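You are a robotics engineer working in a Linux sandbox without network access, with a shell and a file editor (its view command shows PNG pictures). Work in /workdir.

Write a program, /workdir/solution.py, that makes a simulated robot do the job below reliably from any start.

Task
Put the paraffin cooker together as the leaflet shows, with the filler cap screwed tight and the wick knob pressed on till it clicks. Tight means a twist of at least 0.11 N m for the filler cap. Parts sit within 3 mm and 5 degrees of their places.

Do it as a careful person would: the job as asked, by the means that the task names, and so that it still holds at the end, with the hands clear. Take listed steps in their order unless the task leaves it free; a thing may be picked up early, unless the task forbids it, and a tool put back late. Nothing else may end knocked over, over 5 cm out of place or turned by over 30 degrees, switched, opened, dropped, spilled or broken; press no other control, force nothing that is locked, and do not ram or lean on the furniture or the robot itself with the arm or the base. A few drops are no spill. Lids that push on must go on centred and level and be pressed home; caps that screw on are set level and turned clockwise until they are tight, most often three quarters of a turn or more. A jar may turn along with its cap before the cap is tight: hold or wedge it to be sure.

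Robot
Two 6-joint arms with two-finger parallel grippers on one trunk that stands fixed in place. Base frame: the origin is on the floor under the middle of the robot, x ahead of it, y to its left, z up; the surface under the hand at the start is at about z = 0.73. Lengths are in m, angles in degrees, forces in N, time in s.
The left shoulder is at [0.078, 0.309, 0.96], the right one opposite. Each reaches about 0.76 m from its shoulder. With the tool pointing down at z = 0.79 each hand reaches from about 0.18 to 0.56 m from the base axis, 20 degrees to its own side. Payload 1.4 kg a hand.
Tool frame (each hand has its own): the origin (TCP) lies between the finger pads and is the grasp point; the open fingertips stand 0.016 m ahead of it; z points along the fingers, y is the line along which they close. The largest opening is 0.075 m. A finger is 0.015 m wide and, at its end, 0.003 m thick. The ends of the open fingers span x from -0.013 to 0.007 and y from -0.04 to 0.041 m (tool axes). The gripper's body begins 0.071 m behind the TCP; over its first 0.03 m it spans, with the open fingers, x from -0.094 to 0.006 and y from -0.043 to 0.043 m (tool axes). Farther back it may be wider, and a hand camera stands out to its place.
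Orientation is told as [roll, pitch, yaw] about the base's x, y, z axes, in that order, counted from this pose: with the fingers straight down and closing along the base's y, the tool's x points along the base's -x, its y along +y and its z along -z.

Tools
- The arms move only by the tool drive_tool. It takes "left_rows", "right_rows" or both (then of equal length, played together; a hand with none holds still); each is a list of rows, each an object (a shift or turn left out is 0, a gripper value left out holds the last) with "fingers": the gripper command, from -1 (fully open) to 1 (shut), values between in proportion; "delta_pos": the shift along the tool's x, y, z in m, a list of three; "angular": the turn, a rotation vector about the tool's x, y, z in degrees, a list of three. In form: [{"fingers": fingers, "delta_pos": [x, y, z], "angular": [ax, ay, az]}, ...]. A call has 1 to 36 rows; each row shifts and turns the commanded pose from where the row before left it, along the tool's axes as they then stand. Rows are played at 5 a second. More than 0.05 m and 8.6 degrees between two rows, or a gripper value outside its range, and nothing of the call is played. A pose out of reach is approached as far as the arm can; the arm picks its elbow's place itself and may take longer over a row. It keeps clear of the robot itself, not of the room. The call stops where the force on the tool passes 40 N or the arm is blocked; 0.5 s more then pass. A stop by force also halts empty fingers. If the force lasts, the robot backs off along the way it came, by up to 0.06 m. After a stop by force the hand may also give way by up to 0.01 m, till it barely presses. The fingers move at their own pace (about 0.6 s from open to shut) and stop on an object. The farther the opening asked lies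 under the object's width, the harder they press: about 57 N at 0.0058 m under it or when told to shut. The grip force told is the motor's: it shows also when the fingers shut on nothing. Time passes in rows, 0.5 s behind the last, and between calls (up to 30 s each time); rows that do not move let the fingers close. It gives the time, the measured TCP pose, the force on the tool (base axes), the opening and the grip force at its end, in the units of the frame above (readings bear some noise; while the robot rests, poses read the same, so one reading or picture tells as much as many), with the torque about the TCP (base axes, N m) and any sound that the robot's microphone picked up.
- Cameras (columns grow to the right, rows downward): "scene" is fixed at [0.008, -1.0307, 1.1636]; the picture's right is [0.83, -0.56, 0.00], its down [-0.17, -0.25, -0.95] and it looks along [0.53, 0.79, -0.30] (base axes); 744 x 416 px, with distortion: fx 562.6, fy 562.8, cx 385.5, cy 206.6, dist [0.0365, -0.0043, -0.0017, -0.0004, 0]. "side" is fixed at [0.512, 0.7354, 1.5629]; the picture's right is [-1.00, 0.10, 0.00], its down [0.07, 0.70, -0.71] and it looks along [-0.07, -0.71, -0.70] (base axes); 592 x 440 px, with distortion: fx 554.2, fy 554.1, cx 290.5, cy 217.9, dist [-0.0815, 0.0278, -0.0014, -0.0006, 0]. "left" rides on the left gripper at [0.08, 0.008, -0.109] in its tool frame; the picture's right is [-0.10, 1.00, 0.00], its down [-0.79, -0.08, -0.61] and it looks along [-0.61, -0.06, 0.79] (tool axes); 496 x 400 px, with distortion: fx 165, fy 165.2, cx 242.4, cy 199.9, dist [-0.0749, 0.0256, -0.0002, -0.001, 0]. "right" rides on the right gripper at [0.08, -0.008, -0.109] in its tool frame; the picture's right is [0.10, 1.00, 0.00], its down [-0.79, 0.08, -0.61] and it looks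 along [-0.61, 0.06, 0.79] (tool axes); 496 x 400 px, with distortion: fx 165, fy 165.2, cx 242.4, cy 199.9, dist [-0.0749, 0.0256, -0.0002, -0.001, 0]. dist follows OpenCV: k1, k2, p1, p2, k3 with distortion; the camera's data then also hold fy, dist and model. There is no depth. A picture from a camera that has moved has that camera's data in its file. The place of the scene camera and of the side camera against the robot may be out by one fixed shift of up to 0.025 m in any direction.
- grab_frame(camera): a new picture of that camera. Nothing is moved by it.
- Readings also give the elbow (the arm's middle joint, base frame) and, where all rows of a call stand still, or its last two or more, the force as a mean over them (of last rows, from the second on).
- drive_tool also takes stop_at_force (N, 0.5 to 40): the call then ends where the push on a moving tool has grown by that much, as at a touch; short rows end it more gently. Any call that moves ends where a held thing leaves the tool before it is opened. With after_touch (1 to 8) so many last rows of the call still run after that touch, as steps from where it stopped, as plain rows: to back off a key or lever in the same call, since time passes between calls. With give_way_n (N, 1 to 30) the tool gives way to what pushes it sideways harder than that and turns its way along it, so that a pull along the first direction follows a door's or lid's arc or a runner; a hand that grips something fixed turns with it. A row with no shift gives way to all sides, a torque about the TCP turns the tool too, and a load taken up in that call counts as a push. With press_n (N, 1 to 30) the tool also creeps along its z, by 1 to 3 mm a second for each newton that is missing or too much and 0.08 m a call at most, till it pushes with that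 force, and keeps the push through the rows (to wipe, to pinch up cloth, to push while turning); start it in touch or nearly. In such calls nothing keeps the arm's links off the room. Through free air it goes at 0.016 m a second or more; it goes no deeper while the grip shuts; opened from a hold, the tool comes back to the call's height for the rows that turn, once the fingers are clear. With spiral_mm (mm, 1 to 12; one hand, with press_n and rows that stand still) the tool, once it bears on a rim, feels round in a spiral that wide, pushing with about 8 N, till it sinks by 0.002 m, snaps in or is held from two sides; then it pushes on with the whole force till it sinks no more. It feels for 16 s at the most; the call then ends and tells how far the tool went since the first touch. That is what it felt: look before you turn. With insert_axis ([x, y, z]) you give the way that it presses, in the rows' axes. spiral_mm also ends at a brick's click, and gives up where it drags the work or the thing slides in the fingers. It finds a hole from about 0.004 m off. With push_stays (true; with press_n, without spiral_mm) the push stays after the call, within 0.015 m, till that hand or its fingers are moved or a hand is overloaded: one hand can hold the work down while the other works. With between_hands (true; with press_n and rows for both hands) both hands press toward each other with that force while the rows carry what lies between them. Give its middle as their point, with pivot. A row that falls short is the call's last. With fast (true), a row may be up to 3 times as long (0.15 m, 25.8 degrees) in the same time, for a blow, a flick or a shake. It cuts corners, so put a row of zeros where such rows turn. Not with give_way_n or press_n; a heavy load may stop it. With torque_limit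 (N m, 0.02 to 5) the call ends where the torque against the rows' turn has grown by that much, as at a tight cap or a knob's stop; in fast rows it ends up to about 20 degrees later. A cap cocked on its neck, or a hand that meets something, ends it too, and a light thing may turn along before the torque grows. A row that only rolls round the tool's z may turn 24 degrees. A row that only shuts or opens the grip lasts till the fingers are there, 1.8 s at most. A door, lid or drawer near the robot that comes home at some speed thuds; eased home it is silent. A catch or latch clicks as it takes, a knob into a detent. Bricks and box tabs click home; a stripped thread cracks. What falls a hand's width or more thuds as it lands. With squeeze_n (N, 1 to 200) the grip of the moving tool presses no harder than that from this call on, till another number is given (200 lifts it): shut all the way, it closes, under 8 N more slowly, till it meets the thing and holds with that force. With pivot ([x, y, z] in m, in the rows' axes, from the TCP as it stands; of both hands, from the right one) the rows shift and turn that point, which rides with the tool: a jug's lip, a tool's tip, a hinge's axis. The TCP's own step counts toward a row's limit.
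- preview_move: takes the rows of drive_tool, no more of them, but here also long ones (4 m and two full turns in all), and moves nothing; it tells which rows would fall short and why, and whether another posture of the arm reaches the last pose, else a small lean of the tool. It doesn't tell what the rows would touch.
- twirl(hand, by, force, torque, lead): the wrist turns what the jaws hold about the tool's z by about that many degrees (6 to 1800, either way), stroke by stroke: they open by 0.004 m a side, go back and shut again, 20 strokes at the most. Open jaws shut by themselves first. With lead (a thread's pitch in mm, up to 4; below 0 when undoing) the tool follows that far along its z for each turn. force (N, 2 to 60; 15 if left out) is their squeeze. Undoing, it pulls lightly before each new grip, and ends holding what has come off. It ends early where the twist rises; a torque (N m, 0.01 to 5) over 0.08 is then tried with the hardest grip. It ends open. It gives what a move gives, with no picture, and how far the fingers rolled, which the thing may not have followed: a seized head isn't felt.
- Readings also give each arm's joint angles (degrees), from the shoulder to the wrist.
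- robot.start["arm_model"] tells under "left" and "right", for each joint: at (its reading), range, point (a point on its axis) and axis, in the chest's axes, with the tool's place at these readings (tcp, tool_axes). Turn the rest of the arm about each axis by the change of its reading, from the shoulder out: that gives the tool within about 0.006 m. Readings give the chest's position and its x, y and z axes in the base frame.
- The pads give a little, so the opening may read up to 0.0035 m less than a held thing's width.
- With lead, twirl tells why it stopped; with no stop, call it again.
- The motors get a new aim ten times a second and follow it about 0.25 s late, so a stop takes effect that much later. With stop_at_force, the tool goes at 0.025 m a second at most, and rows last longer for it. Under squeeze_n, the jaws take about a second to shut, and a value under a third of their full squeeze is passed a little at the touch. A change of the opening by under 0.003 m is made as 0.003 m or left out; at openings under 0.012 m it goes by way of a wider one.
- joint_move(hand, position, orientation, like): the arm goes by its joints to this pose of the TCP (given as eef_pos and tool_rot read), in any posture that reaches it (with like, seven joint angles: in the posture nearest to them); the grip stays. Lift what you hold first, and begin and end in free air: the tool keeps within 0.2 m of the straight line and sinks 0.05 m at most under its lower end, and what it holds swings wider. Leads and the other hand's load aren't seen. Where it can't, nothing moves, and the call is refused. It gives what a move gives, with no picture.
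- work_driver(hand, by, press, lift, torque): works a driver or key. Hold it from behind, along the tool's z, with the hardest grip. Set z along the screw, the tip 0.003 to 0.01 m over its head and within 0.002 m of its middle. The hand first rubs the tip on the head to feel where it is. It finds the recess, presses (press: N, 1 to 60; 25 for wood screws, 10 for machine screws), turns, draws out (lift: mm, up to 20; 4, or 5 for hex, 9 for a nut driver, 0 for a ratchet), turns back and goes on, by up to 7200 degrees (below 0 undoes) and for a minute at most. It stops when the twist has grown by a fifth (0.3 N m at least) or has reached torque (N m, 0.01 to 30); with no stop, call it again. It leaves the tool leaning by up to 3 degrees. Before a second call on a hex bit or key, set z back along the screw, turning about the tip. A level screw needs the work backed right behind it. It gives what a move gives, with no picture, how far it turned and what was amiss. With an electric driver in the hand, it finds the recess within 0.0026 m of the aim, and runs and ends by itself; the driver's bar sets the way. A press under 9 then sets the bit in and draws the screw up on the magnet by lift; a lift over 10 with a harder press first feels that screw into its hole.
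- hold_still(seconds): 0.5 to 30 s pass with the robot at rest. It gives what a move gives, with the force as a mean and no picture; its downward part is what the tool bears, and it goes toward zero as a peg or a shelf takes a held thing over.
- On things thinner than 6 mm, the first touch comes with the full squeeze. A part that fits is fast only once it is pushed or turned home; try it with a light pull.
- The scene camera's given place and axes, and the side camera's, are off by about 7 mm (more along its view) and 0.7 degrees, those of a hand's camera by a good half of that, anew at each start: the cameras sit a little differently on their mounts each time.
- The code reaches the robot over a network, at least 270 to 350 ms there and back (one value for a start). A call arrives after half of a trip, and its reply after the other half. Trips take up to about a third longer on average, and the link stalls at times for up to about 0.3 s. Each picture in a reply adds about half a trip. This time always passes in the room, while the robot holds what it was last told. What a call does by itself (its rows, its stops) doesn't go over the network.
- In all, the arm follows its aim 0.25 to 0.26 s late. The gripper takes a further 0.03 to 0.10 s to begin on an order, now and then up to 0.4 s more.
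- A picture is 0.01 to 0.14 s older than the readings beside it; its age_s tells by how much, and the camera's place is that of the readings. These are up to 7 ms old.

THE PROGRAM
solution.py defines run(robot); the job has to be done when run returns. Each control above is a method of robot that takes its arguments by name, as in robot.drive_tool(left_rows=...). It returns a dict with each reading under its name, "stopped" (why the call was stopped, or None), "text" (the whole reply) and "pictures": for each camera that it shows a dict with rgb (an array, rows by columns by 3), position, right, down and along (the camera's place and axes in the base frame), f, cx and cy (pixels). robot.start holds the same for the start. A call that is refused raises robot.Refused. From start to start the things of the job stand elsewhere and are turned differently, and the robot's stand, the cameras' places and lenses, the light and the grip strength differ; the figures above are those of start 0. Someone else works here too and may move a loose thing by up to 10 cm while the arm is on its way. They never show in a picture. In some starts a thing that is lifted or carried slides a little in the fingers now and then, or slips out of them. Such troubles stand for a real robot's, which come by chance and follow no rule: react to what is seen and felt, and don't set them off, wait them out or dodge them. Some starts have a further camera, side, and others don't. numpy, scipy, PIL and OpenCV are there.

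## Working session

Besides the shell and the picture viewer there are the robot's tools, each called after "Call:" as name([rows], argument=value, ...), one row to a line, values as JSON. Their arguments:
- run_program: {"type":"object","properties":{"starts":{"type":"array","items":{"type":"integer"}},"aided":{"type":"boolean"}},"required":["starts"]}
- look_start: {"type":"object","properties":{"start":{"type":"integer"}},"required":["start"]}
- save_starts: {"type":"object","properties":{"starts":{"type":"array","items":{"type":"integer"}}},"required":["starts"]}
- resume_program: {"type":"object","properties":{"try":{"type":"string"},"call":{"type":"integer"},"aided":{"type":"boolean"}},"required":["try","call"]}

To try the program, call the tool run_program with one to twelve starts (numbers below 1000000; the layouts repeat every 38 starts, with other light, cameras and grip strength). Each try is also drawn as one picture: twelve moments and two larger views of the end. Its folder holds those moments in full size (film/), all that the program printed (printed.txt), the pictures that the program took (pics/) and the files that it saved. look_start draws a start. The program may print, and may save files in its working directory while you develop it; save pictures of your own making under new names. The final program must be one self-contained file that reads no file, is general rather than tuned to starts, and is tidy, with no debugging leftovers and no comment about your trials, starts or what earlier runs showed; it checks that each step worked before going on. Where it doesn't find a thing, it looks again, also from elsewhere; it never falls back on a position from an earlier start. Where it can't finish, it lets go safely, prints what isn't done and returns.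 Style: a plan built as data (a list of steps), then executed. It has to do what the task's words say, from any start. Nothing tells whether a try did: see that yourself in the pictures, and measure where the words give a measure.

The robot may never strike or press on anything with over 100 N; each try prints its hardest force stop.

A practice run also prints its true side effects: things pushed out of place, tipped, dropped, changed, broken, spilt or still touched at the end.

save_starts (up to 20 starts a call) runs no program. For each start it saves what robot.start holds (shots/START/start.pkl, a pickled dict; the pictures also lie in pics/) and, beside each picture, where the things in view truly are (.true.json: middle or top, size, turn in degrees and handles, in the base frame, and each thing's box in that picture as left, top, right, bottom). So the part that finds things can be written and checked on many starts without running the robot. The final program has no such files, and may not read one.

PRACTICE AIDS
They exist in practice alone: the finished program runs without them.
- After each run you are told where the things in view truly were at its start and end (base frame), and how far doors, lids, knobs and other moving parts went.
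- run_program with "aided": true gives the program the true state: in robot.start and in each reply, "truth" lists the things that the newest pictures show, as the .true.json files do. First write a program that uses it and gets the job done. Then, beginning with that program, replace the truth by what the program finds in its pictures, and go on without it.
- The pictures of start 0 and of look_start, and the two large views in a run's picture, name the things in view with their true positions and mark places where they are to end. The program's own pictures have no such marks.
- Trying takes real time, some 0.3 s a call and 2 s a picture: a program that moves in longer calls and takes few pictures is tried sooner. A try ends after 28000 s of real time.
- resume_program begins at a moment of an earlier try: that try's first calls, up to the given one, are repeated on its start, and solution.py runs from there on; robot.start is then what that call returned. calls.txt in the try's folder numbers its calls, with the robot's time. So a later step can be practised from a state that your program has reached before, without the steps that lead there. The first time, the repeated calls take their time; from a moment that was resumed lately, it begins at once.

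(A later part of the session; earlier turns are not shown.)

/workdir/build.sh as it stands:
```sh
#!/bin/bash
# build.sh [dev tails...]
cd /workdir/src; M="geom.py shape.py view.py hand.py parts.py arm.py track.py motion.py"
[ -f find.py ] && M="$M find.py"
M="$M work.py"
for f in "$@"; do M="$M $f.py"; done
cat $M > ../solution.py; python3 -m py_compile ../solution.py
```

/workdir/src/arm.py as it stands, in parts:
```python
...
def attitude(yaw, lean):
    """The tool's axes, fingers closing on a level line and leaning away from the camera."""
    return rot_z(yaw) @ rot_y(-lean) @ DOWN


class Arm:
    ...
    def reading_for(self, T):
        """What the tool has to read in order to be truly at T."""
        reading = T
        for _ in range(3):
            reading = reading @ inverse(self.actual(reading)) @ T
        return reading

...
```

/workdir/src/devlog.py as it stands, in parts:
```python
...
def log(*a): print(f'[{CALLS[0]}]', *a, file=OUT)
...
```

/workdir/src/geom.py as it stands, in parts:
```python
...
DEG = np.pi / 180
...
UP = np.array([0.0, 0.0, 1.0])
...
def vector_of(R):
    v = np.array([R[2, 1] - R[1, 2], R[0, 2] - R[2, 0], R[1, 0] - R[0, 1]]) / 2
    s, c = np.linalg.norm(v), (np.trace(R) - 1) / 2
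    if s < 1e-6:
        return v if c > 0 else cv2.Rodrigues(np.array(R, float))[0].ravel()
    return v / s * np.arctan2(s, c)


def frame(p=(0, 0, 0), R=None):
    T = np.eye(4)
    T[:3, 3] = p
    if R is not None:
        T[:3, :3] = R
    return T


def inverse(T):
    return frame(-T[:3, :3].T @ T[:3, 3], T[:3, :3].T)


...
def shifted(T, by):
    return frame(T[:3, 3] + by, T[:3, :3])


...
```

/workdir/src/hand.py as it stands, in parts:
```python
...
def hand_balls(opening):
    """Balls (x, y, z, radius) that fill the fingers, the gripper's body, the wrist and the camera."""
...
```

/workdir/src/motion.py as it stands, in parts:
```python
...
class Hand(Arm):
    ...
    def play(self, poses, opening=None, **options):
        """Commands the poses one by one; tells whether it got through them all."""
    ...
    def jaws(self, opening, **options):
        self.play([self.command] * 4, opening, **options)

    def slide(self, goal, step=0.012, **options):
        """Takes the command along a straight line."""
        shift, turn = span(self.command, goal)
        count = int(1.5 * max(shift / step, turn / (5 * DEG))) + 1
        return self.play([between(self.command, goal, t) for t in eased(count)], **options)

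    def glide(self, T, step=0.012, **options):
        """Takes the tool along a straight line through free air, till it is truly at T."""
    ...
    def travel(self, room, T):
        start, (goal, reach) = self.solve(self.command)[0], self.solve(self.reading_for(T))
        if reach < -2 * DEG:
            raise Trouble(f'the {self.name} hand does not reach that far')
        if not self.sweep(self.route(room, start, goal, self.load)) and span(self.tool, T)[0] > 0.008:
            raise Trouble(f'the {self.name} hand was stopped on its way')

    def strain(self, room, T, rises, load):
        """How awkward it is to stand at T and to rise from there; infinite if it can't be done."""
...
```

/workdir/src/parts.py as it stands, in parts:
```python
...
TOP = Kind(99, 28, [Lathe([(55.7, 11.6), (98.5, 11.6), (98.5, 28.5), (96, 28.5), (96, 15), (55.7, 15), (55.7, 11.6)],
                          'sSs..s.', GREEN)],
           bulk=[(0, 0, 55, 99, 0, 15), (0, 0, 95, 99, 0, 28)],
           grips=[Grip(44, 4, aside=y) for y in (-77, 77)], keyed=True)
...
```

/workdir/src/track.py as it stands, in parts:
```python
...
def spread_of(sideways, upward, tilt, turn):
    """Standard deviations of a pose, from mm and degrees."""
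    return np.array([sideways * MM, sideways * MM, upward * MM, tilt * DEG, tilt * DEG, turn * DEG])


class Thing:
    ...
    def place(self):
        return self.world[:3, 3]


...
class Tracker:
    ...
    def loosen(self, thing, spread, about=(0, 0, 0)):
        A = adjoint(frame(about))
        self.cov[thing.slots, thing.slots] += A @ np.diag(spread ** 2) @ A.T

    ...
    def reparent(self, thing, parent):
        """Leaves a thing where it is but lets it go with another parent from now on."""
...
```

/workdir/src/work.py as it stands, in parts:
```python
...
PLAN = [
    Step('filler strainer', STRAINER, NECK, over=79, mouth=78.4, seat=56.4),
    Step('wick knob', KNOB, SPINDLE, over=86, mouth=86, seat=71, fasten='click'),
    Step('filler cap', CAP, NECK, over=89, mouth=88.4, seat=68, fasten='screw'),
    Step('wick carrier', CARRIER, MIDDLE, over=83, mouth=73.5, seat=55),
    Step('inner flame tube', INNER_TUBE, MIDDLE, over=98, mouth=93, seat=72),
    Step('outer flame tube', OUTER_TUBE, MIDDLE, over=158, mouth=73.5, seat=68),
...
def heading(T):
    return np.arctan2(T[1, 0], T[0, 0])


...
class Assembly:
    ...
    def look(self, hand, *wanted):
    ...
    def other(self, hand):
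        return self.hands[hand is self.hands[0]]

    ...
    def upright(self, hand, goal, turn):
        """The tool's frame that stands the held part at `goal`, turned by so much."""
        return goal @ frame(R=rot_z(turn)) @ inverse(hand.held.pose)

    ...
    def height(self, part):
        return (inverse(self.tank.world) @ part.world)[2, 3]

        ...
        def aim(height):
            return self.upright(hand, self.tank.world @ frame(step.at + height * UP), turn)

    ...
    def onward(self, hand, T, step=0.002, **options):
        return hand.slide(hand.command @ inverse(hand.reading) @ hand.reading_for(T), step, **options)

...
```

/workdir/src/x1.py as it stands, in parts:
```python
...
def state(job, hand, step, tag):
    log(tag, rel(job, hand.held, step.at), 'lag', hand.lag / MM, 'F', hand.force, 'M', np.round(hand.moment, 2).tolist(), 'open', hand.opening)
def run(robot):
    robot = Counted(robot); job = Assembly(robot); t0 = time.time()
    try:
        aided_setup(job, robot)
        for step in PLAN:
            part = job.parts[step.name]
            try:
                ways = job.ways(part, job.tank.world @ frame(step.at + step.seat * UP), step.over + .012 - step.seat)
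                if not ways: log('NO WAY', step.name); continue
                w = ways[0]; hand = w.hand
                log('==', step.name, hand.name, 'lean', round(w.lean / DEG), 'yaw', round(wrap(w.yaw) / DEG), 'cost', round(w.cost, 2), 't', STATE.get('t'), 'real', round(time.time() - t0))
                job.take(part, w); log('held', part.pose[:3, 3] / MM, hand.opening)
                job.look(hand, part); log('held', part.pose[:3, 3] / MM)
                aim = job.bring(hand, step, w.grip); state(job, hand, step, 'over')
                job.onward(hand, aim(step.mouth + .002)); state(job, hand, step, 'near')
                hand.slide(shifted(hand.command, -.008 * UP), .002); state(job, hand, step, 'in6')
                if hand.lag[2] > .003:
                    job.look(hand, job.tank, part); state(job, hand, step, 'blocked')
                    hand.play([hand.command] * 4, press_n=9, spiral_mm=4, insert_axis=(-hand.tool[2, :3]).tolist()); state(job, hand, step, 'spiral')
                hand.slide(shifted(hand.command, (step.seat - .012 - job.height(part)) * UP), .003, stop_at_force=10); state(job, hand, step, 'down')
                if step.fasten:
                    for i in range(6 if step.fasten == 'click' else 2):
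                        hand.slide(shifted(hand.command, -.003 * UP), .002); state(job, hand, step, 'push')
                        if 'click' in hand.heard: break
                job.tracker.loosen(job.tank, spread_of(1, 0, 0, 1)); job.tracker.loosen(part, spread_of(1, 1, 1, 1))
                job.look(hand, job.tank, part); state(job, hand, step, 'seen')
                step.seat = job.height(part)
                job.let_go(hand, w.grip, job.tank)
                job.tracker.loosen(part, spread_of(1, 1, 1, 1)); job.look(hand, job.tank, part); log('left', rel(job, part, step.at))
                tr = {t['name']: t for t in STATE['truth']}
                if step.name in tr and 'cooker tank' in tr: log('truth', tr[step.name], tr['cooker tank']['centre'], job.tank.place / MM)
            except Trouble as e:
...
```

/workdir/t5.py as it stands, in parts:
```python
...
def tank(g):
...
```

```bash
cd /workdir; cat runs/006_start2/out.txt | cut -c1-260; echo; grep -v ' look ' runs/006_start32/out.txt | cut -c1-260
```

```text
[0] seat True [ 4.2  0.8 -7.7]
[0] seat True [-2.6  1.6 -7.1]
[3]    look 3 left tank:174/0.68/0.9 top:100/0.68/1.2
[5]    look 5 left tank:24/0.55/1.3 top:105/0.69/1.3 1:50/0.57/0.6 2:38/0.65/0.6 3:33/0.65/0.2
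[7]    look 7 left tank:257/0.69/1.2 top:122/0.71/2.1 strai:43/0.71/0.4 carri:91/0.73/0.6
[9]    look 9 left tank:370/0.72/1.6 top:115/0.70/1.0
[11]    look 11 left tank:448/0.69/1.4 top:55/0.65/1.1
[13] left [ 0.1  0.3  0.1 -0.6  0.2 -1.8] [-3.1  1.3 -0.7] [-0.1 -0.7  0. ] [ 4.6  1.5 -7.9]
[13]    look 13 left tank:425/0.71/1.0 top:103/0.65/1.2 outer:137/0.70/1.3
[16]    look 16 right tank:221/0.68/0.9
[18]    look 18 right tank:40/0.61/0.9 jacke:207/0.65/1.9
[20]    look 20 right tank:259/0.66/1.2 top:59/0.64/1.3 inner:94/0.69/0.8 sprea:46/0.65/1.9
[22]    look 22 right tank:363/0.70/0.9 top:55/0.63/1.2 stand:258/0.56/1.6
[24]    look 24 right tank:444/0.67/1.2 top:80/0.62/1.2 outer:144/0.68/1.7 stand:116/0.52/0.9
[26] right [-0.2  0.5  0.7  1.   0.9  0.3] [ 5.  -0.   0.2] [-0.1 -1.  -0.3] [-2.9  1.5 -6.4]
[26] == filler strainer left lean 10 yaw -60 cost 2.49 t 47.3 real 61
[26]    look 26 right tank:430/0.68/1.4 top:121/0.64/1.0 outer:137/0.65/0.7
[30]    look 30 left strai:75/0.70/0.4 carri:102/0.70/0.7 top:116/0.70/0.6
[33]    look 33 left strai:86/0.66/1.6 carri:95/0.66/1.2 top:109/0.69/1.7
[36] held [ 5.5  0.  39. ] 0.0222
[37] held [ 5.2  0.1 38.8]
[37]    look 37 left strai:65/0.61/1.1 carri:29/0.61/0.1 top:117/0.70/1.4
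[39]    look 39 left tank:346/0.71/0.5 strai:65/0.63/0.8 outer:96/0.74/1.2 top:106/0.66/0.7
[42] over [-0.3 -1.2 84.7] tilt [0.  0.4] lag [-0.4 -0.5  1.2] F [0.2 0.2 0. ] M [-0.01, 0.0, 0.03] open 0.0222
[42]    look 42 left tank:342/0.70/1.3 strai:65/0.65/0.6 outer:91/0.74/1.1 top:107/0.65/0.4
[43] near [-0.6  1.  80.3] tilt [-0.2 -0.1] lag [-1.1  0.4  1.1] F [ 0.9 -0.7  0.7] M [-0.04, 0.01, 0.02] open 0.0222
[44] in6 [-0.2  0.6 72.5] tilt [-0.3  0. ] lag [-0.9  0.1  1.3] F [ 1.1  0.1 -1.2] M [-0.04, 0.0, 0.03] open 0.0222
[45]    SAYS stopped in row 11 (left hand): the force on the tool changed by as much as was asked; the commanded pose now lies on the row's line, as far along as the tool got
[45] down [ 0.1  0.6 57.2] tilt [-0.2 -0. ] lag [0. 0. 0.] F [-0.5  0.2  0.1] M [-0.04, -0.01, 0.0] open 0.0222
[46] seen [-0.7  0.3 57.1] tilt [-0.2  0.2] lag [-0.6  0.  -0.1] F [-0.5  0.2  0.1] M [-0.04, -0.01, 0.0] open 0.0222
[46]    look 46 left tank:311/0.70/0.7 strai:45/0.64/0.2 outer:71/0.75/0.6 top:105/0.66/0.4
[50] left [-0.5  0.3 57.4] tilt [-0.7  0.6]
[50] truth {'name': 'filler strainer', 'centre': [0.416, 0.071, 0.802], 'size': [0.024, 0.024, 0.032], 'yaw': 109.0, 'tilt': 0, 'foot_top_z': [0.786, 0.818]} [0.421, -0.006, 0.773] [420.3  -5.6 729.8]
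[50] == wick knob left lean 20 yaw 30 cost 2.49 t 89.2 real 121
[50]    look 50 left tank:351/0.70/1.2 strai:60/0.69/0.6 outer:89/0.75/0.5 top:107/0.65/0.6
[53]    look 53 left knob:49/0.65/2.4 1:20/0.72/0.5 top:77/0.66/0.3
[56]    look 56 left knob:56/0.60/1.4 top:67/0.60/1.1
[59] held [ 4.1 -0.  20.8] 0.0281
[60] held [ 3.6  0.  20.9]
[60]    look 60 left knob:30/0.66/1.1 1:19/0.67/0.9 top:69/0.61/1.2
[62]    look 62 left tank:242/0.68/1.0 knob:30/0.67/0.7 carri:111/0.74/0.7 inner:28/0.76/1.7 outer:193/0.71/2.0
[65] over [ 0.6  0.2 92.6] tilt [0.1 0.2] lag [-0.   0.1  1.4] F [ 0.7 -0.8 -0.8] M [0.0, -0.01, -0.01] open 0.0281
[65]    look 65 left tank:242/0.66/1.2 knob:30/0.64/0.5 carri:113/0.73/0.6 inner:24/0.76/0.3 outer:195/0.72/1.3
[66] near [ 0.2  0.9 85.9] tilt [0.2 0. ] lag [ 0.2  1.  -0.7] F [ 0.3 -0.1 -0.3] M [0.02, 0.03, -0.01] open 0.0281
[67] in6 [ 1.2 -0.4 79.9] tilt [-0.1  0.4] lag [ 1.1 -0.1  1.2] F [ 0.1 -0.6  0.2] M [-0.02, 0.02, 0.0] open 0.0281
[68]    SAYS stopped in row 8 (left hand): the force on the tool changed by as much as was asked; the commanded pose now lies on the row's line, as far along as the tool got
[68] down [ 1.6 -0.6 71.5] tilt [-0.2  0.4] lag [0. 0. 0.] F [-0.2 -0.6  1.4] M [0.02, 0.01, 0.03] open 0.0281
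[69] push [ 1.2 -0.2 70.9] tilt [-0.   0.1] lag [-0.4  0.3  2.4] F [ 0.2 -0.1  6. ] M [0.01, 0.0, -0.02] open 0.0281
[70] push [ 1.7 -0.  69.7] tilt [-0.1  0. ] lag [0.  0.5 4.2] F [-0.7  0.5 14.3] M [0.0, 0.0, -0.04] open 0.0281
[71]    SAYS heard: snap
[71] push [ 1.9  0.1 68.5] tilt [-0.2 -0.1] lag [0.2 0.6 6. ] F [-0.2  0.3 13.9] M [-0.07, 0.15, 0.04] open 0.0281
[72] push [ 1.6  0.  68.1] tilt [-0.2 -0.1] lag [-0.1  0.5  8.6] F [-2.2  2.2 19.4] M [-0.07, 0.1, 0.03] open 0.0281
[73] push [ 1.4  0.  67.3] tilt [-0.2 -0.1] lag [-0.3  0.5 10.8] F [-2.5  3.5 25. ] M [-0.15, 0.15, 0.0] open 0.0281
[74] push [ 1.6  0.9 65.4] tilt [-0.4 -0.1] lag [-0.2  1.3 11.9] F [-3.9  4.1 26.7] M [-0.15, 0.11, 0.06] open 0.0281
[75] seen [ 4.  -0.5 66.8] tilt [ 0.1 -0.2] lag [-0.6  1.1 11.7] F [-3.9  4.1 26.7] M [-0.15, 0.11, 0.06] open 0.0281
[75]    look 75 left tank:248/0.48/4.3 knob:30/0.71/0.9 carri:114/0.72/2.8 inner:15/0.43/0.5 outer:225/0.36/3.5
[81] left [ 2.6  2.1 63.6] tilt [ 0.3 -0.8]
[81] truth {'name': 'wick knob', 'centre': [0.344, -0.01, 0.81], 'size': [0.03, 0.03, 0.019], 'yaw': -103.0, 'tilt': 0, 'foot_top_z': [0.801, 0.82]} [0.421, -0.006, 0.773] [418.6  -5.4 729.8]
[81] == filler cap left lean 28 yaw 0 cost 3.67 t 141.4 real 208
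[81]    look 81 left tank:255/0.61/6.4 knob:47/0.69/6.6 carri:112/0.73/4.0 inner:24/0.74/3.2 outer:209/0.69/2.5
[84]    look 84 left cap:56/0.69/2.2 3:17/0.73/1.6 4:58/0.71/0.5
[87]    look 87 left cap:64/0.65/2.2 3:12/0.73/0.5 4:43/0.73/0.7
[91] held [ 7.2 -0.  21.4] 0.0324
[92] held [ 7.1  0.1 21.6]
[92]    look 92 left cap:40/0.70/0.6 3:14/0.72/0.5 4:49/0.72/0.4
[94]    look 94 left tank:227/0.68/2.0 cap:40/0.72/0.5 outer:119/0.70/2.7 top:35/0.73/1.7
[97] over [-1.4 -1.  92.6] tilt [-0.   0.6] lag [-1.1 -0.3 -0.7] F [0.4 1.1 0.3] M [0.02, 0.01, 0.01] open 0.0324
[97]    look 97 left tank:234/0.68/1.4 cap:40/0.69/0.5 outer:122/0.68/1.5 top:34/0.73/1.2
[98] near [ 0.9 -0.7 90.6] tilt [-0.3  0.2] lag [-0.2 -0.9 -0.5] F [-0.2 -0.8 -0.1] M [0.01, -0.01, -0.02] open 0.0324
[99] in6 [ 1.5 -0.8 84. ] tilt [-0.3  0.2] lag [ 0.3 -1.   0.8] F [0.1 0.1 0.2] M [0.01, 0.03, 0.01] open 0.0324
[100]    SAYS stopped in row 8 (left hand): the force on the tool changed by as much as was asked; the commanded pose now lies on the row's line, as far along as the tool got
[100] down [ 1.7 -1.  74.6] tilt [-0.2  0.4] lag [0. 0. 0.] F [-0.6 -0.2  0.8] M [0.16, 0.12, 0.02] open 0.0324
[101] push [ 1.7 -0.5 73.6] tilt [-0.1  0.4] lag [0.  0.5 2. ] F [-1.   1.7  8.1] M [0.19, 0.26, -0.02] open 0.0324
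[102] push [ 0.9 -1.3 73.1] tilt [-0.   0.4] lag [-0.7 -0.3  4.5] F [-0.1  1.2 13.9] M [0.27, 0.11, 0.01] open 0.0324
[103] seen [ 0.  -2.7 73.5] tilt [0.2 0.3] lag [-1.4 -0.   4.4] F [-0.1  1.2 13.9] M [0.27, 0.11, 0.01] open 0.0324
[103]    look 103 left tank:214/0.66/1.9 cap:40/0.73/0.5 outer:124/0.71/0.9 top:35/0.73/1.6
[108] left [ 0.2 -2.9 73.5] tilt [-0.4  0.3]
[108] truth {'name': 'filler cap', 'centre': [0.417, 0.072, 0.816], 'size': [0.034, 0.034, 0.023], 'yaw': -177.0, 'tilt': 0, 'foot_top_z': [0.805, 0.828]} [0.421, -0.005, 0.773] [420.1  -4.7 729.7]
[108] == wick carrier right lean 42 yaw 45 cost 8.02 t 189.0 real 288
[108]    look 108 left tank:276/0.69/2.2 cap:56/0.72/1.9 outer:119/0.70/0.8 top:33/0.73/0.9
[112]    look 112 right carri:188/0.59/1.4 tank:70/0.67/1.4 top:127/0.66/0.7
[117]    look 117 right carri:200/0.61/2.8 tank:37/0.65/1.5 top:81/0.65/0.8
[120] held [21.1 -0.1 30.8] 0.0437
[121] held [20.7 -0.1 30.8]
[121] TROUBLE the right hand cannot bring the wick carrier there
[121]    look 121 right carri:168/0.64/1.0 tank:59/0.63/2.2 top:86/0.63/1.5

[0] seat True [ -4.4   0.6 -10.2]
[0] seat True [-0.9 -0.9 -5.1]
[13] left [-0.2  0.4 -0.1 -0.6  2.2  3.1] [-4.  -5.2 -0.5] [-0.3 -0.8 -0.2] [ -4.1   0.5 -10.2]
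[26] right [ 0.2  1.4 -0.5 -2.4 -2.9 -3.2] [-15.7   6.8   1. ] [ 1.2 -1.1  0.1] [-1.3 -0.4 -5.5]
[26] == filler strainer left lean 20 yaw -15 cost 2.34 t 45.5 real 57
[30] TROUBLE the filler strainer is not where it was
[32] == wick knob right lean 20 yaw 60 cost 2.46 t 61.5 real 73
[42] held [ 4.4 -0.  20.9] 0.0275
[43] held [ 4.  -0.2 21.1]
[48] over [ 0.2  0.1 91.3] tilt [ 0.1 -0. ] lag [-0.2  0.2  0.1] F [-0.2 -0.4  0.2] M [0.01, 0.01, 0.04] open 0.0275
[49] near [-0.3 -0.4 88.7] tilt [ 0.1 -0. ] lag [-0.5 -0.2  0.8] F [-0.8 -0.2  0.7] M [0.02, 0.04, 0.04] open 0.0275
[50] in6 [ 0.2 -0.2 80.9] tilt [ 0. -0.] lag [0.  0.  1.1] F [0.2 0.1 0.8] M [0.0, 0.01, -0.01] open 0.0275
[51]    SAYS stopped in row 8 (right hand): the force on the tool changed by as much as was asked; the commanded pose now lies on the row's line, as far along as the tool got
[51] down [ 0.5 -0.3 71.3] tilt [-0.1 -0. ] lag [0. 0. 0.] F [-0.3  0.5  1.3] M [-0.04, -0.01, 0.01] open 0.0275
[52] push [ 0.5 -0.1 70.6] tilt [-0.1 -0. ] lag [0.  0.2 2.3] F [-1.3 -0.5  6.7] M [-0.01, 0.0, -0.04] open 0.0275
[53] push [ 0.7 -0.2 70.1] tilt [-0.1  0.1] lag [0.2 0.1 4.8] F [-1.5 -1.3 12.7] M [-0.04, 0.0, 0.02] open 0.0275
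[54]    SAYS heard: snap
[54] push [ 0.4 -0.7 68.5] tilt [-0.1  0.4] lag [-0.1 -0.3  6.2] F [-2.8 -1.8 16.8] M [-0.25, 0.07, 0.0] open 0.0275
[55] push [ 0.4 -0.8 68. ] tilt [-0.1  0.4] lag [-0.1 -0.4  8.7] F [-4.4 -1.3 23.6] M [-0.19, 0.04, 0.07] open 0.0275
[56] push [-0.  -1.6 66.2] tilt [-0.1  0.8] lag [-0.5 -1.1  9.9] F [-4.2 -2.5 28.7] M [-0.08, 0.09, -0.05] open 0.0275
[57] push [-0.8 -2.  63.6] tilt [0.1 0.9] lag [-1.2 -1.5 10.4] F [-4.1 -2.2 28.8] M [-0.1, -0.04, -0.01] open 0.0275
[58] seen [ 0.1 -1.5 63.5] tilt [0.5 0.9] lag [-1.1 -1.2 10.3] F [-4.1 -2.2 28.8] M [-0.1, -0.04, -0.01] open 0.0275
[64] left [-2.  -3.5 58.8] tilt [0.7 1.5]
[64] truth {'name': 'wick knob', 'centre': [0.354, -0.051, 0.81], 'size': [0.03, 0.03, 0.019], 'yaw': -103.0, 'tilt': 0, 'foot_top_z': [0.801, 0.82]} [0.431, -0.047, 0.773] [430.1 -47.3 730. ]
[64] == filler cap right lean 20 yaw 45 cost 2.62 t 115.2 real 159
[73] held [ 5.4 -0.  21.3] 0.0328
[74] held [ 4.4  0.2 21. ]
[79] over [ 1.  -0.1 93.6] tilt [-0.2  0.1] lag [ 0.8 -0.3  0.2] F [-1.8  0.   0.1] M [0.0, -0.01, -0.03] open 0.0328
[80] near [-1.5 -0.2 89.6] tilt [-0.1  0.1] lag [-0.7 -0.6 -0.7] F [0.6 0.4 0. ] M [-0.03, 0.01, 0.01] open 0.0328
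[81] in6 [-1.1  0.4 83.8] tilt [-0.2  0. ] lag [-0.3 -0.   1.5] F [ 0.7  0.  -0.7] M [0.01, 0.01, 0.02] open 0.0326
[82]    SAYS stopped in row 7 (right hand): the force on the tool changed by as much as was asked; the commanded pose now lies on the row's line, as far along as the tool got
[82] down [-0.8  0.5 77.1] tilt [-0.2 -0.1] lag [0. 0. 0.] F [-0.4  0.7  0.5] M [0.0, 0.02, 0.01] open 0.0326
[83] push [-1.   0.7 76.6] tilt [-0.2 -0.1] lag [-0.2  0.2  2.5] F [-1.   0.   4.3] M [0.05, -0.01, 0.02] open 0.0328
[84] push [-0.7  0.4 75.9] tilt [-0.3 -0.1] lag [ 0.1 -0.1  4.8] F [-0.1 -1.5  7.7] M [0.07, 0.05, 0.01] open 0.0328
[85] seen [ 1.3  0.4 76. ] tilt [0.  0.6] lag [ 0.9 -0.2  4.5] F [-0.1 -1.5  7.7] M [0.07, 0.05, 0.01] open 0.0328
[90] left [ 0.8  1.4 73.6] tilt [-0.2  1.3]
[90] truth {'name': 'filler cap', 'centre': [0.427, 0.03, 0.816], 'size': [0.034, 0.034, 0.023], 'yaw': -34.0, 'tilt': 0, 'foot_top_z': [0.805, 0.828]} [0.431, -0.047, 0.773] [429.5 -47.  730. ]
[90] == wick carrier right lean 42 yaw 45 cost 7.91 t 155.5 real 220
[100] held [20.7 -0.1 31.2] 0.0438
[101] held [21.3 -0.2 31. ]
[101] TROUBLE the right hand cannot bring the wick carrier there
```

View /workdir/runs/006_start2/film.png

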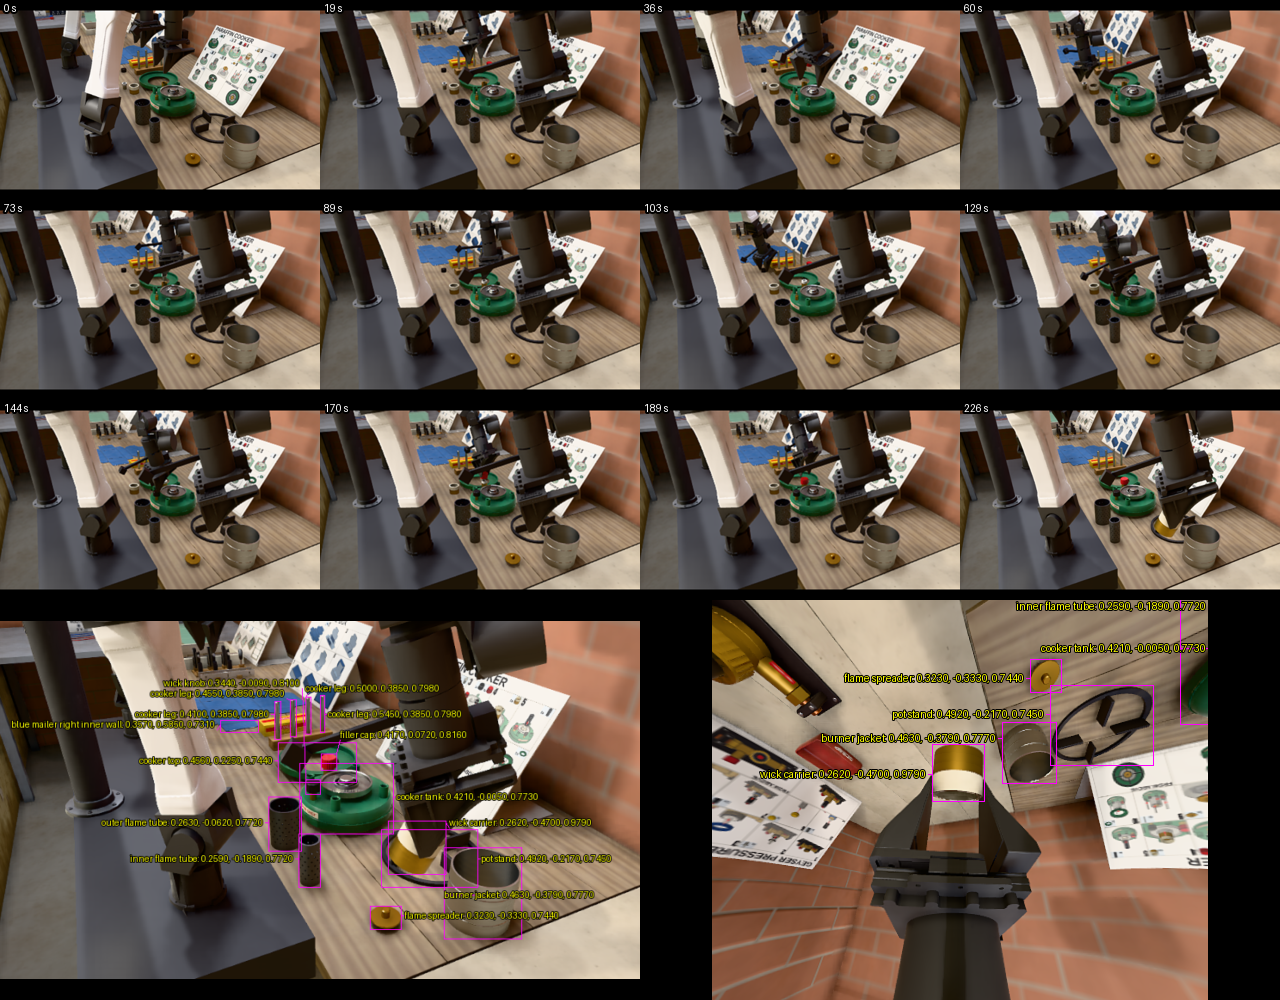

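```bash
cd /workdir; python3 - <<'E'
s=open('src/work.py').read()
s=s.replace("over=83, mouth=73.5, seat=55","over=83, mouth=73.5, seat=62").replace("over=98, mouth=93, seat=72","over=104, mouth=100, seat=72")
s=s.replace("over=89, mouth=88.4, seat=68","over=89, mouth=88.4, seat=75")
open('src/work.py','w').write(s)
s=open('src/x1.py').read()
s=s.replace("""        for step in PLAN:
            part""","""        key = round(job.tank.place[0] * 200) / 200
        sel = {0.42: [3, 4, 5, 6, 7], 0.385: [8, 9, 10, 11, 12, 13], 0.305: [2], 0.445: [2], 0.45: [8, 9, 10, 11, 12, 13], 0.375: [3, 4, 5, 6, 7]}
        sel = sel[min(sel, key=lambda k: abs(k - job.tank.place[0]))]
        for step in [PLAN[i] for i in sel]:
            part""")
s=s.replace("job.onward(hand, aim(step.mouth + .002))","""
                if step.kind is TOP:
                    o = job.other(hand); hand.glide(aim(step.over + .02)); robot.grab_frame(camera='scene')
                    c = job.tank.place
                    o.travel(job.room(), frame((c[0] - .13, c[1] + o.side * .15, .925), attitude(-o.side * 40 * DEG, 62 * DEG))); job.look(o, job.tank)
                    o.travel(job.room(), frame((c[0] - .13, c[1] + o.side * .15, .88), attitude(-o.side * 40 * DEG, 70 * DEG))); job.look(o, job.tank)
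                hand.slide(hand.reading_for(aim(step.mouth + .002)), .002)""").replace("'over')\n                \n","'over')\n")
s=s.replace("if step.fasten:","""if step.kind is TOP: job.look(o, job.tank)
                if step.fasten == 'screw':
                    screw_test(job, hand, step, w.grip); continue
                if step.fasten:""").replace("if 'click' in hand.heard","if 'snap' in hand.heard")
s=s.replace("def run(robot):","""def screw_test(job, hand, step, grip):
    part = hand.held; goal = job.tank.world @ frame(step.at + job.height(part) * UP)
    room = job.room(); load = hand_balls(grip.width + .008)
    now = heading(inverse(goal) @ part.world); turns = now + np.arange(-120, 121, 10) * DEG
    okk = np.isfinite([hand.strain(room, job.upright(hand, goal, t), (0,), load) for t in turns]); log('range', okk.astype(int))
    lo = hi = 12
    while lo > 0 and okk[lo - 1]: lo -= 1
    while hi < 24 and okk[hi + 1]: hi += 1
    i = 12; total = 0; z = job.height(part)
    for stroke in range(12):
        while i > lo:
            j = max(lo, i - 3); goal = job.tank.world @ frame(step.at + (z - .003) * UP)
            hand.play([hand.reading_for(job.upright(hand, goal, t)) for t in np.linspace(turns[i], turns[j], 7)[1:]] + [hand.reading_for(job.upright(hand, goal, turns[j]))] * 3)
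            total += (i - j) * 10; i = j; z = job.height(part)
            state(job, hand, step, f'turned {total} rotlag {vector_of(hand.reading[:3,:3]@hand.command[:3,:3].T)/DEG}')
            if abs(hand.moment[2]) > .5: break
        job.tracker.loosen(job.tank, spread_of(2, 0, 0, 3)); job.look(hand, job.tank)
        tr = {t['name']: t for t in STATE['truth']}; log('truth', tr.get('filler cap'), tr['cooker tank'])
        hand.glide(hand.tool); hand.jaws(grip.width + .008)
        if total > 650 or i > lo: break
        goal = job.tank.world @ frame(step.at + z * UP)
        hand.play([hand.reading_for(job.upright(hand, goal, t)) for t in np.linspace(turns[lo], turns[hi], (hi - lo) * 2 + 1)[1:]]); i = hi
        hand.jaws(0)
    job.tracker.reparent(part, job.tank); hand.held = None; hand.glide(shifted(hand.tool, .04 * UP))
def run(robot):""")
open('src/x1.py','w').write(s)
E
./build.sh devlog x1; grep -n "STATE\['truth'\]" src/devlog.py
```

```text
20:            if 'truth' in r: STATE['truth'] = r['truth']
```

Call:
run_program(starts=[2,36,6,8,7,37], aided=true)

```text
start 2: the program ran to its end; ended at 175 s after 95 calls; force stops 0; side effects: none; picture: runs/007_start2/film.png
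truly, at the start (base frame, m): cooker tank middle [0.421, -0.006, 0.773], turned -87.0 degrees; wick carrier middle [0.311, 0.181, 0.749], turned 94.0 degrees; inner flame tube middle [0.259, -0.189, 0.772], turned -84.0 degrees; outer flame tube middle [0.263, -0.062, 0.772], turned 161.0 degrees; burner jacket middle [0.463, -0.379, 0.777], turned 177.0 degrees; flame spreader middle [0.323, -0.333, 0.744], turned -140.0 degrees; filler strainer middle [0.28, 0.235, 0.746], turned 80.0 degrees; cooker leg middle [0.41, 0.385, 0.798], turned -90.0 degrees; cooker leg middle [0.455, 0.385, 0.798], turned -90.0 degrees; cooker leg middle [0.5, 0.385, 0.798], turned -90.0 degrees; cooker leg middle [0.545, 0.385, 0.798], turned -90.0 degrees; cooker top middle [0.456, 0.225, 0.744], turned -91.0 degrees; pot stand middle [0.492, -0.217, 0.745], turned -90.0 degrees; filler cap middle [0.613, 0.421, 0.741], turned -100.0 degrees; wick knob middle [0.339, 0.447, 0.739], turned -74.0 degrees; candle pack middle [0.472, 0.498, 0.748], turned 0.0 degrees
truly, at the end (base frame, m): cooker tank middle [0.419, -0.008, 0.773], turned -87.0 degrees; wick carrier middle [0.42, -0.007, 0.799], turned 63.0 degrees; inner flame tube middle [0.42, -0.008, 0.844], turned -87.0 degrees; outer flame tube middle [0.263, -0.062, 0.772], turned 161.0 degrees; burner jacket middle [0.353, -0.401, 0.78], turned 99.0 degrees; flame spreader middle [0.323, -0.333, 0.744], turned -140.0 degrees; filler strainer middle [0.28, 0.235, 0.746], turned 80.0 degrees; cooker leg middle [0.41, 0.385, 0.798], turned -90.0 degrees; cooker leg middle [0.455, 0.385, 0.798], turned -90.0 degrees; cooker leg middle [0.5, 0.385, 0.798], turned -90.0 degrees; cooker leg middle [0.545, 0.385, 0.798], turned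 -90.0 degrees; cooker top middle [0.456, 0.225, 0.744], turned -91.0 degrees; pot stand middle [0.492, -0.217, 0.745], turned -90.0 degrees; filler cap middle [0.613, 0.421, 0.741], turned -100.0 degrees; wick knob middle [0.339, 0.447, 0.739], turned -74.0 degrees; blue mailer right inner wall middle [0.357, 0.585, 0.731], turned to 0.0 degrees (shut 90.0, open 0.0)
truly, parts that move: blue mailer right inner wall turns from 90 (shut) to 0 (open) degrees: 0 at the start, 0 to 0 on the way, 0 at the end

start 36: the program ran to its end; ended at 267 s after 141 calls; force stops 0; side effects: ps top is still touched; picture: runs/007_start36/film.png
truly, at the start (base frame, m): cooker tank middle [0.384, -0.058, 0.773], turned -90.0 degrees; wick carrier middle [0.53, -0.042, 0.749], turned -99.0 degrees; inner flame tube middle [0.252, -0.424, 0.772], turned -36.0 degrees; outer flame tube middle [0.249, -0.299, 0.772], turned 71.0 degrees; burner jacket middle [0.404, -0.476, 0.777], turned 35.0 degrees; flame spreader middle [0.238, -0.189, 0.744], turned 12.0 degrees; filler strainer middle [0.577, 0.277, 0.746], turned 69.0 degrees; cooker leg middle [0.359, 0.335, 0.798], turned -90.0 degrees; cooker leg middle [0.404, 0.335, 0.798], turned -90.0 degrees; cooker leg middle [0.449, 0.335, 0.798], turned -90.0 degrees; cooker leg middle [0.494, 0.335, 0.798], turned -90.0 degrees; cooker top middle [0.408, 0.166, 0.744], turned -89.0 degrees; pot stand middle [0.428, -0.278, 0.745], turned -95.0 degrees; filler cap middle [0.233, 0.303, 0.741], turned -86.0 degrees; wick knob middle [0.246, 0.374, 0.739], turned -153.0 degrees; cooker leaflet middle [0.671, -0.045, 0.863], turned -90.0 degrees
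truly, at the end (base frame, m): cooker tank middle [0.384, -0.058, 0.773], turned -90.0 degrees; wick carrier middle [0.53, -0.042, 0.749], turned -99.0 degrees; inner flame tube middle [0.252, -0.424, 0.772], turned -36.0 degrees; outer flame tube middle [0.249, -0.299, 0.772], turned 71.0 degrees; burner jacket middle [0.404, -0.476, 0.777], turned 35.0 degrees; flame spreader middle [0.238, -0.189, 0.744], turned 12.0 degrees; filler strainer middle [0.577, 0.277, 0.746], turned 69.0 degrees; cooker leg middle [0.441, -0.002, 0.842], turned -121.0 degrees; cooker leg middle [0.44, -0.115, 0.842], turned -135.0 degrees; cooker leg middle [0.327, -0.001, 0.842], turned -135.0 degrees; cooker leg middle [0.327, -0.114, 0.842], turned -150.0 degrees; cooker top middle [0.298, 0.4, 0.98], turned -49.0 degrees; pot stand middle [0.428, -0.278, 0.745], turned -95.0 degrees; filler cap middle [0.233, 0.303, 0.741], turned -86.0 degrees; wick knob middle [0.246, 0.374, 0.739], turned -153.0 degrees; blue mailer right inner wall middle [0.307, 0.535, 0.731], turned to 0.0 degrees (shut 90.0, open 0.0)
truly, parts that move: blue mailer right inner wall turns from 90 (shut) to 0 (open) degrees: 0 at the start, 0 to 0 on the way, 0 at the end

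start 6: the program ran to its end; ended at 220 s after 94 calls; force stops 0; side effects: none; picture: runs/007_start6/film.png
truly, at the start (base frame, m): cooker tank middle [0.307, -0.109, 0.773], turned -89.0 degrees; wick carrier middle [0.208, 0.122, 0.749], turned 18.0 degrees; inner flame tube middle [0.234, -0.394, 0.772], turned -102.0 degrees; outer flame tube middle [0.238, -0.32, 0.772], turned -180.0 degrees; burner jacket middle [0.199, -0.528, 0.777], turned -10.0 degrees; flame spreader middle [0.33, -0.507, 0.744], turned -33.0 degrees; filler strainer middle [0.247, 0.033, 0.746], turned 97.0 degrees; cooker leg middle [0.31, 0.285, 0.798], turned -90.0 degrees; cooker leg middle [0.355, 0.285, 0.798], turned -90.0 degrees; cooker leg middle [0.4, 0.285, 0.798], turned -90.0 degrees; cooker leg middle [0.445, 0.285, 0.798], turned -90.0 degrees; cooker top middle [0.392, 0.129, 0.744], turned -91.0 degrees; pot stand middle [0.411, -0.336, 0.745], turned -86.0 degrees; filler cap middle [0.395, 0.326, 0.741], turned 91.0 degrees; wick knob middle [0.251, 0.211, 0.739], turned -80.0 degrees; candle pack middle [0.372, 0.398, 0.748], turned 0.0 degrees
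truly, at the end (base frame, m): cooker tank middle [0.272, 0.029, 0.773], turned 115.0 degrees; wick carrier middle [0.119, 0.123, 0.749], turned 119.0 degrees; inner flame tube middle [0.234, -0.394, 0.772], turned -102.0 degrees; outer flame tube middle [0.238, -0.32, 0.772], turned -180.0 degrees; burner jacket middle [0.199, -0.528, 0.777], turned -10.0 degrees; flame spreader middle [0.33, -0.507, 0.744], turned -33.0 degrees; filler strainer middle [0.17, 0.064, 0.746], turned 92.0 degrees; cooker leg middle [0.31, 0.285, 0.798], turned -90.0 degrees; cooker leg middle [0.355, 0.285, 0.798], turned -90.0 degrees; cooker leg middle [0.4, 0.285, 0.798], turned -90.0 degrees; cooker leg middle [0.445, 0.285, 0.798], turned -90.0 degrees; cooker top middle [0.204, 0.213, 0.744], turned -176.0 degrees; pot stand middle [0.411, -0.336, 0.745], turned -86.0 degrees; filler cap middle [0.304, -0.041, 0.811], turned 149.0 degrees; wick knob middle [0.173, 0.321, 0.739], turned -61.0 degrees; blue mailer right inner wall middle [0.257, 0.485, 0.731], turned to 0.0 degrees (shut 90.0, open 0.0)
truly, parts that move: blue mailer right inner wall turns from 90 (shut) to 0 (open) degrees: 0 at the start, 0 to 0 on the way, 0 at the end

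start 8: the program ran to its end; ended at 67 s after 33 calls; force stops 0; side effects: none; picture: runs/007_start8/film.png
truly, at the start (base frame, m): cooker tank middle [0.444, -0.038, 0.773], turned -94.0 degrees; wick carrier middle [0.321, 0.352, 0.749], turned -71.0 degrees; inner flame tube middle [0.317, -0.335, 0.772], turned 22.0 degrees; outer flame tube middle [0.329, -0.231, 0.772], turned 28.0 degrees; burner jacket middle [0.529, -0.472, 0.777], turned -168.0 degrees; flame spreader middle [0.42, -0.458, 0.744], turned -5.0 degrees; filler strainer middle [0.313, 0.228, 0.746], turned 20.0 degrees; cooker leg middle [0.459, 0.335, 0.798], turned -90.0 degrees; cooker leg middle [0.504, 0.335, 0.798], turned -90.0 degrees; cooker leg middle [0.549, 0.335, 0.798], turned -90.0 degrees; cooker leg middle [0.594, 0.335, 0.798], turned -90.0 degrees; cooker top middle [0.531, 0.189, 0.744], turned -88.0 degrees; pot stand middle [0.507, -0.289, 0.745], turned -87.0 degrees; filler cap middle [0.536, 0.384, 0.741], turned -157.0 degrees; wick knob middle [0.398, 0.336, 0.739], turned -6.0 degrees; blue mailer right front ear middle [0.324, 0.603, 0.731], turned to -0.0 degrees (shut 90.0, open 0.0)
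truly, at the end (base frame, m): cooker tank middle [0.444, -0.038, 0.773], turned -94.0 degrees; wick carrier middle [0.321, 0.352, 0.749], turned -71.0 degrees; inner flame tube middle [0.317, -0.335, 0.772], turned 22.0 degrees; outer flame tube middle [0.329, -0.231, 0.772], turned 28.0 degrees; burner jacket middle [0.529, -0.472, 0.777], turned -168.0 degrees; flame spreader middle [0.42, -0.458, 0.744], turned -5.0 degrees; filler strainer middle [0.313, 0.228, 0.746], turned 20.0 degrees; cooker leg middle [0.459, 0.335, 0.798], turned -90.0 degrees; cooker leg middle [0.504, 0.335, 0.798], turned -90.0 degrees; cooker leg middle [0.549, 0.335, 0.798], turned -90.0 degrees; cooker leg middle [0.594, 0.335, 0.798], turned -90.0 degrees; cooker top middle [0.531, 0.189, 0.744], turned -88.0 degrees; pot stand middle [0.507, -0.289, 0.745], turned -87.0 degrees; filler cap middle [0.536, 0.384, 0.741], turned -157.0 degrees; wick knob middle [0.398, 0.336, 0.739], turned -6.0 degrees; blue mailer right front ear middle [0.324, 0.603, 0.731], turned to -0.0 degrees (shut 90.0, open 0.0)
truly, parts that move: blue mailer right front ear turns from 90 (shut) to 0 (open) degrees: -0 at the start, -0 to -0 on the way, -0 at the end; blue mailer right inner wall turns from 90 (shut) to 0 (open) degrees: 0 at the start, 0 to 0 on the way, 0 at the end

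start 7: the program ran to its end; ended at 274 s after 145 calls; force stops 0; side effects: ps top is still touched; picture: runs/007_start7/film.png
truly, at the start (base frame, m): cooker tank middle [0.449, -0.004, 0.773], turned -89.0 degrees; wick carrier middle [0.324, 0.172, 0.749], turned -44.0 degrees; inner flame tube middle [0.635, -0.084, 0.772], turned 30.0 degrees; outer flame tube middle [0.38, -0.284, 0.772], turned -49.0 degrees; burner jacket middle [0.529, -0.383, 0.777], turned -4.0 degrees; flame spreader middle [0.323, -0.185, 0.744], turned -82.0 degrees; filler strainer middle [0.286, 0.093, 0.746], turned -172.0 degrees; cooker leg middle [0.46, 0.385, 0.798], turned -90.0 degrees; cooker leg middle [0.505, 0.385, 0.798], turned -90.0 degrees; cooker leg middle [0.55, 0.385, 0.798], turned -90.0 degrees; cooker leg middle [0.595, 0.385, 0.798], turned -90.0 degrees; cooker top middle [0.523, 0.224, 0.744], turned -86.0 degrees; pot stand middle [0.536, -0.218, 0.745], turned -91.0 degrees; filler cap middle [0.296, 0.242, 0.741], turned -77.0 degrees; wick knob middle [0.72, 0.305, 0.739], turned 154.0 degrees; blue mailer right inner wall middle [0.407, 0.585, 0.731], turned to 0.0 degrees (shut 90.0, open 0.0)
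truly, at the end (base frame, m): cooker tank middle [0.449, -0.004, 0.773], turned -89.0 degrees; wick carrier middle [0.324, 0.172, 0.749], turned -44.0 degrees; inner flame tube middle [0.635, -0.084, 0.772], turned 30.0 degrees; outer flame tube middle [0.38, -0.284, 0.772], turned -49.0 degrees; burner jacket middle [0.529, -0.383, 0.777], turned -4.0 degrees; flame spreader middle [0.323, -0.185, 0.744], turned -82.0 degrees; filler strainer middle [0.286, 0.093, 0.746], turned -172.0 degrees; cooker leg middle [0.505, 0.053, 0.842], turned -119.0 degrees; cooker leg middle [0.507, -0.06, 0.842], turned -134.0 degrees; cooker leg middle [0.391, 0.051, 0.842], turned -119.0 degrees; cooker leg middle [0.394, -0.062, 0.842], turned -149.0 degrees; cooker top middle [0.299, 0.401, 0.98], turned -61.0 degrees; pot stand middle [0.536, -0.218, 0.745], turned -91.0 degrees; filler cap middle [0.296, 0.242, 0.741], turned -77.0 degrees; wick knob middle [0.72, 0.305, 0.739], turned 154.0 degrees; blue mailer right inner wall middle [0.407, 0.585, 0.731], turned to 0.0 degrees (shut 90.0, open 0.0)
truly, parts that move: blue mailer right inner wall turns from 90 (shut) to 0 (open) degrees: 0 at the start, 0 to 0 on the way, 0 at the end

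start 37: the program ran to its end; ended at 231 s after 127 calls; force stops 0; side effects: none; picture: runs/007_start37/film.png
truly, at the start (base frame, m): cooker tank middle [0.372, -0.195, 0.773], turned -90.0 degrees; wick carrier middle [0.297, 0.111, 0.749], turned 25.0 degrees; inner flame tube middle [0.207, -0.305, 0.772], turned -6.0 degrees; outer flame tube middle [0.283, -0.377, 0.772], turned 172.0 degrees; burner jacket middle [0.461, -0.631, 0.777], turned -174.0 degrees; flame spreader middle [0.274, -0.472, 0.744], turned -45.0 degrees; filler strainer middle [0.236, 0.215, 0.746], turned -63.0 degrees; cooker leg middle [0.36, 0.185, 0.798], turned -90.0 degrees; cooker leg middle [0.405, 0.185, 0.798], turned -90.0 degrees; cooker leg middle [0.45, 0.185, 0.798], turned -90.0 degrees; cooker leg middle [0.495, 0.185, 0.798], turned -90.0 degrees; cooker top middle [0.46, 0.037, 0.744], turned -92.0 degrees; pot stand middle [0.444, -0.433, 0.745], turned -90.0 degrees; filler cap middle [0.513, -0.16, 0.741], turned -2.0 degrees; wick knob middle [0.202, -0.002, 0.739], turned -105.0 degrees; blue mailer right inner wall middle [0.307, 0.385, 0.731], turned to 0.0 degrees (shut 90.0, open 0.0)
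truly, at the end (base frame, m): cooker tank middle [0.372, -0.195, 0.773], turned -90.0 degrees; wick carrier middle [0.372, -0.195, 0.799], turned -16.0 degrees; inner flame tube middle [0.207, -0.305, 0.772], turned -6.0 degrees; outer flame tube middle [0.372, -0.194, 0.838], turned -149.0 degrees; burner jacket middle [0.371, -0.195, 0.843], turned -106.0 degrees; flame spreader middle [0.372, -0.195, 0.826], turned 14.0 degrees; filler strainer middle [0.236, 0.215, 0.746], turned -63.0 degrees; cooker leg middle [0.36, 0.185, 0.798], turned -90.0 degrees; cooker leg middle [0.405, 0.185, 0.798], turned -90.0 degrees; cooker leg middle [0.45, 0.185, 0.798], turned -90.0 degrees; cooker leg middle [0.495, 0.185, 0.798], turned -90.0 degrees; cooker top middle [0.46, 0.037, 0.744], turned -92.0 degrees; pot stand middle [0.444, -0.433, 0.745], turned -90.0 degrees; filler cap middle [0.513, -0.16, 0.741], turned -2.0 degrees; wick knob middle [0.202, -0.002, 0.739], turned -105.0 degrees; blue mailer right front ear middle [0.224, 0.453, 0.731], turned to -0.0 degrees (shut 90.0, open 0.0)
truly, parts that move: blue mailer right inner wall turns from 90 (shut) to 0 (open) degrees: 0 at the start, 0 to 0 on the way, 0 at the end; blue mailer right front ear turns from 90 (shut) to 0 (open) degrees: -0 at the start, -0 to -0 on the way, -0 at the end
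```

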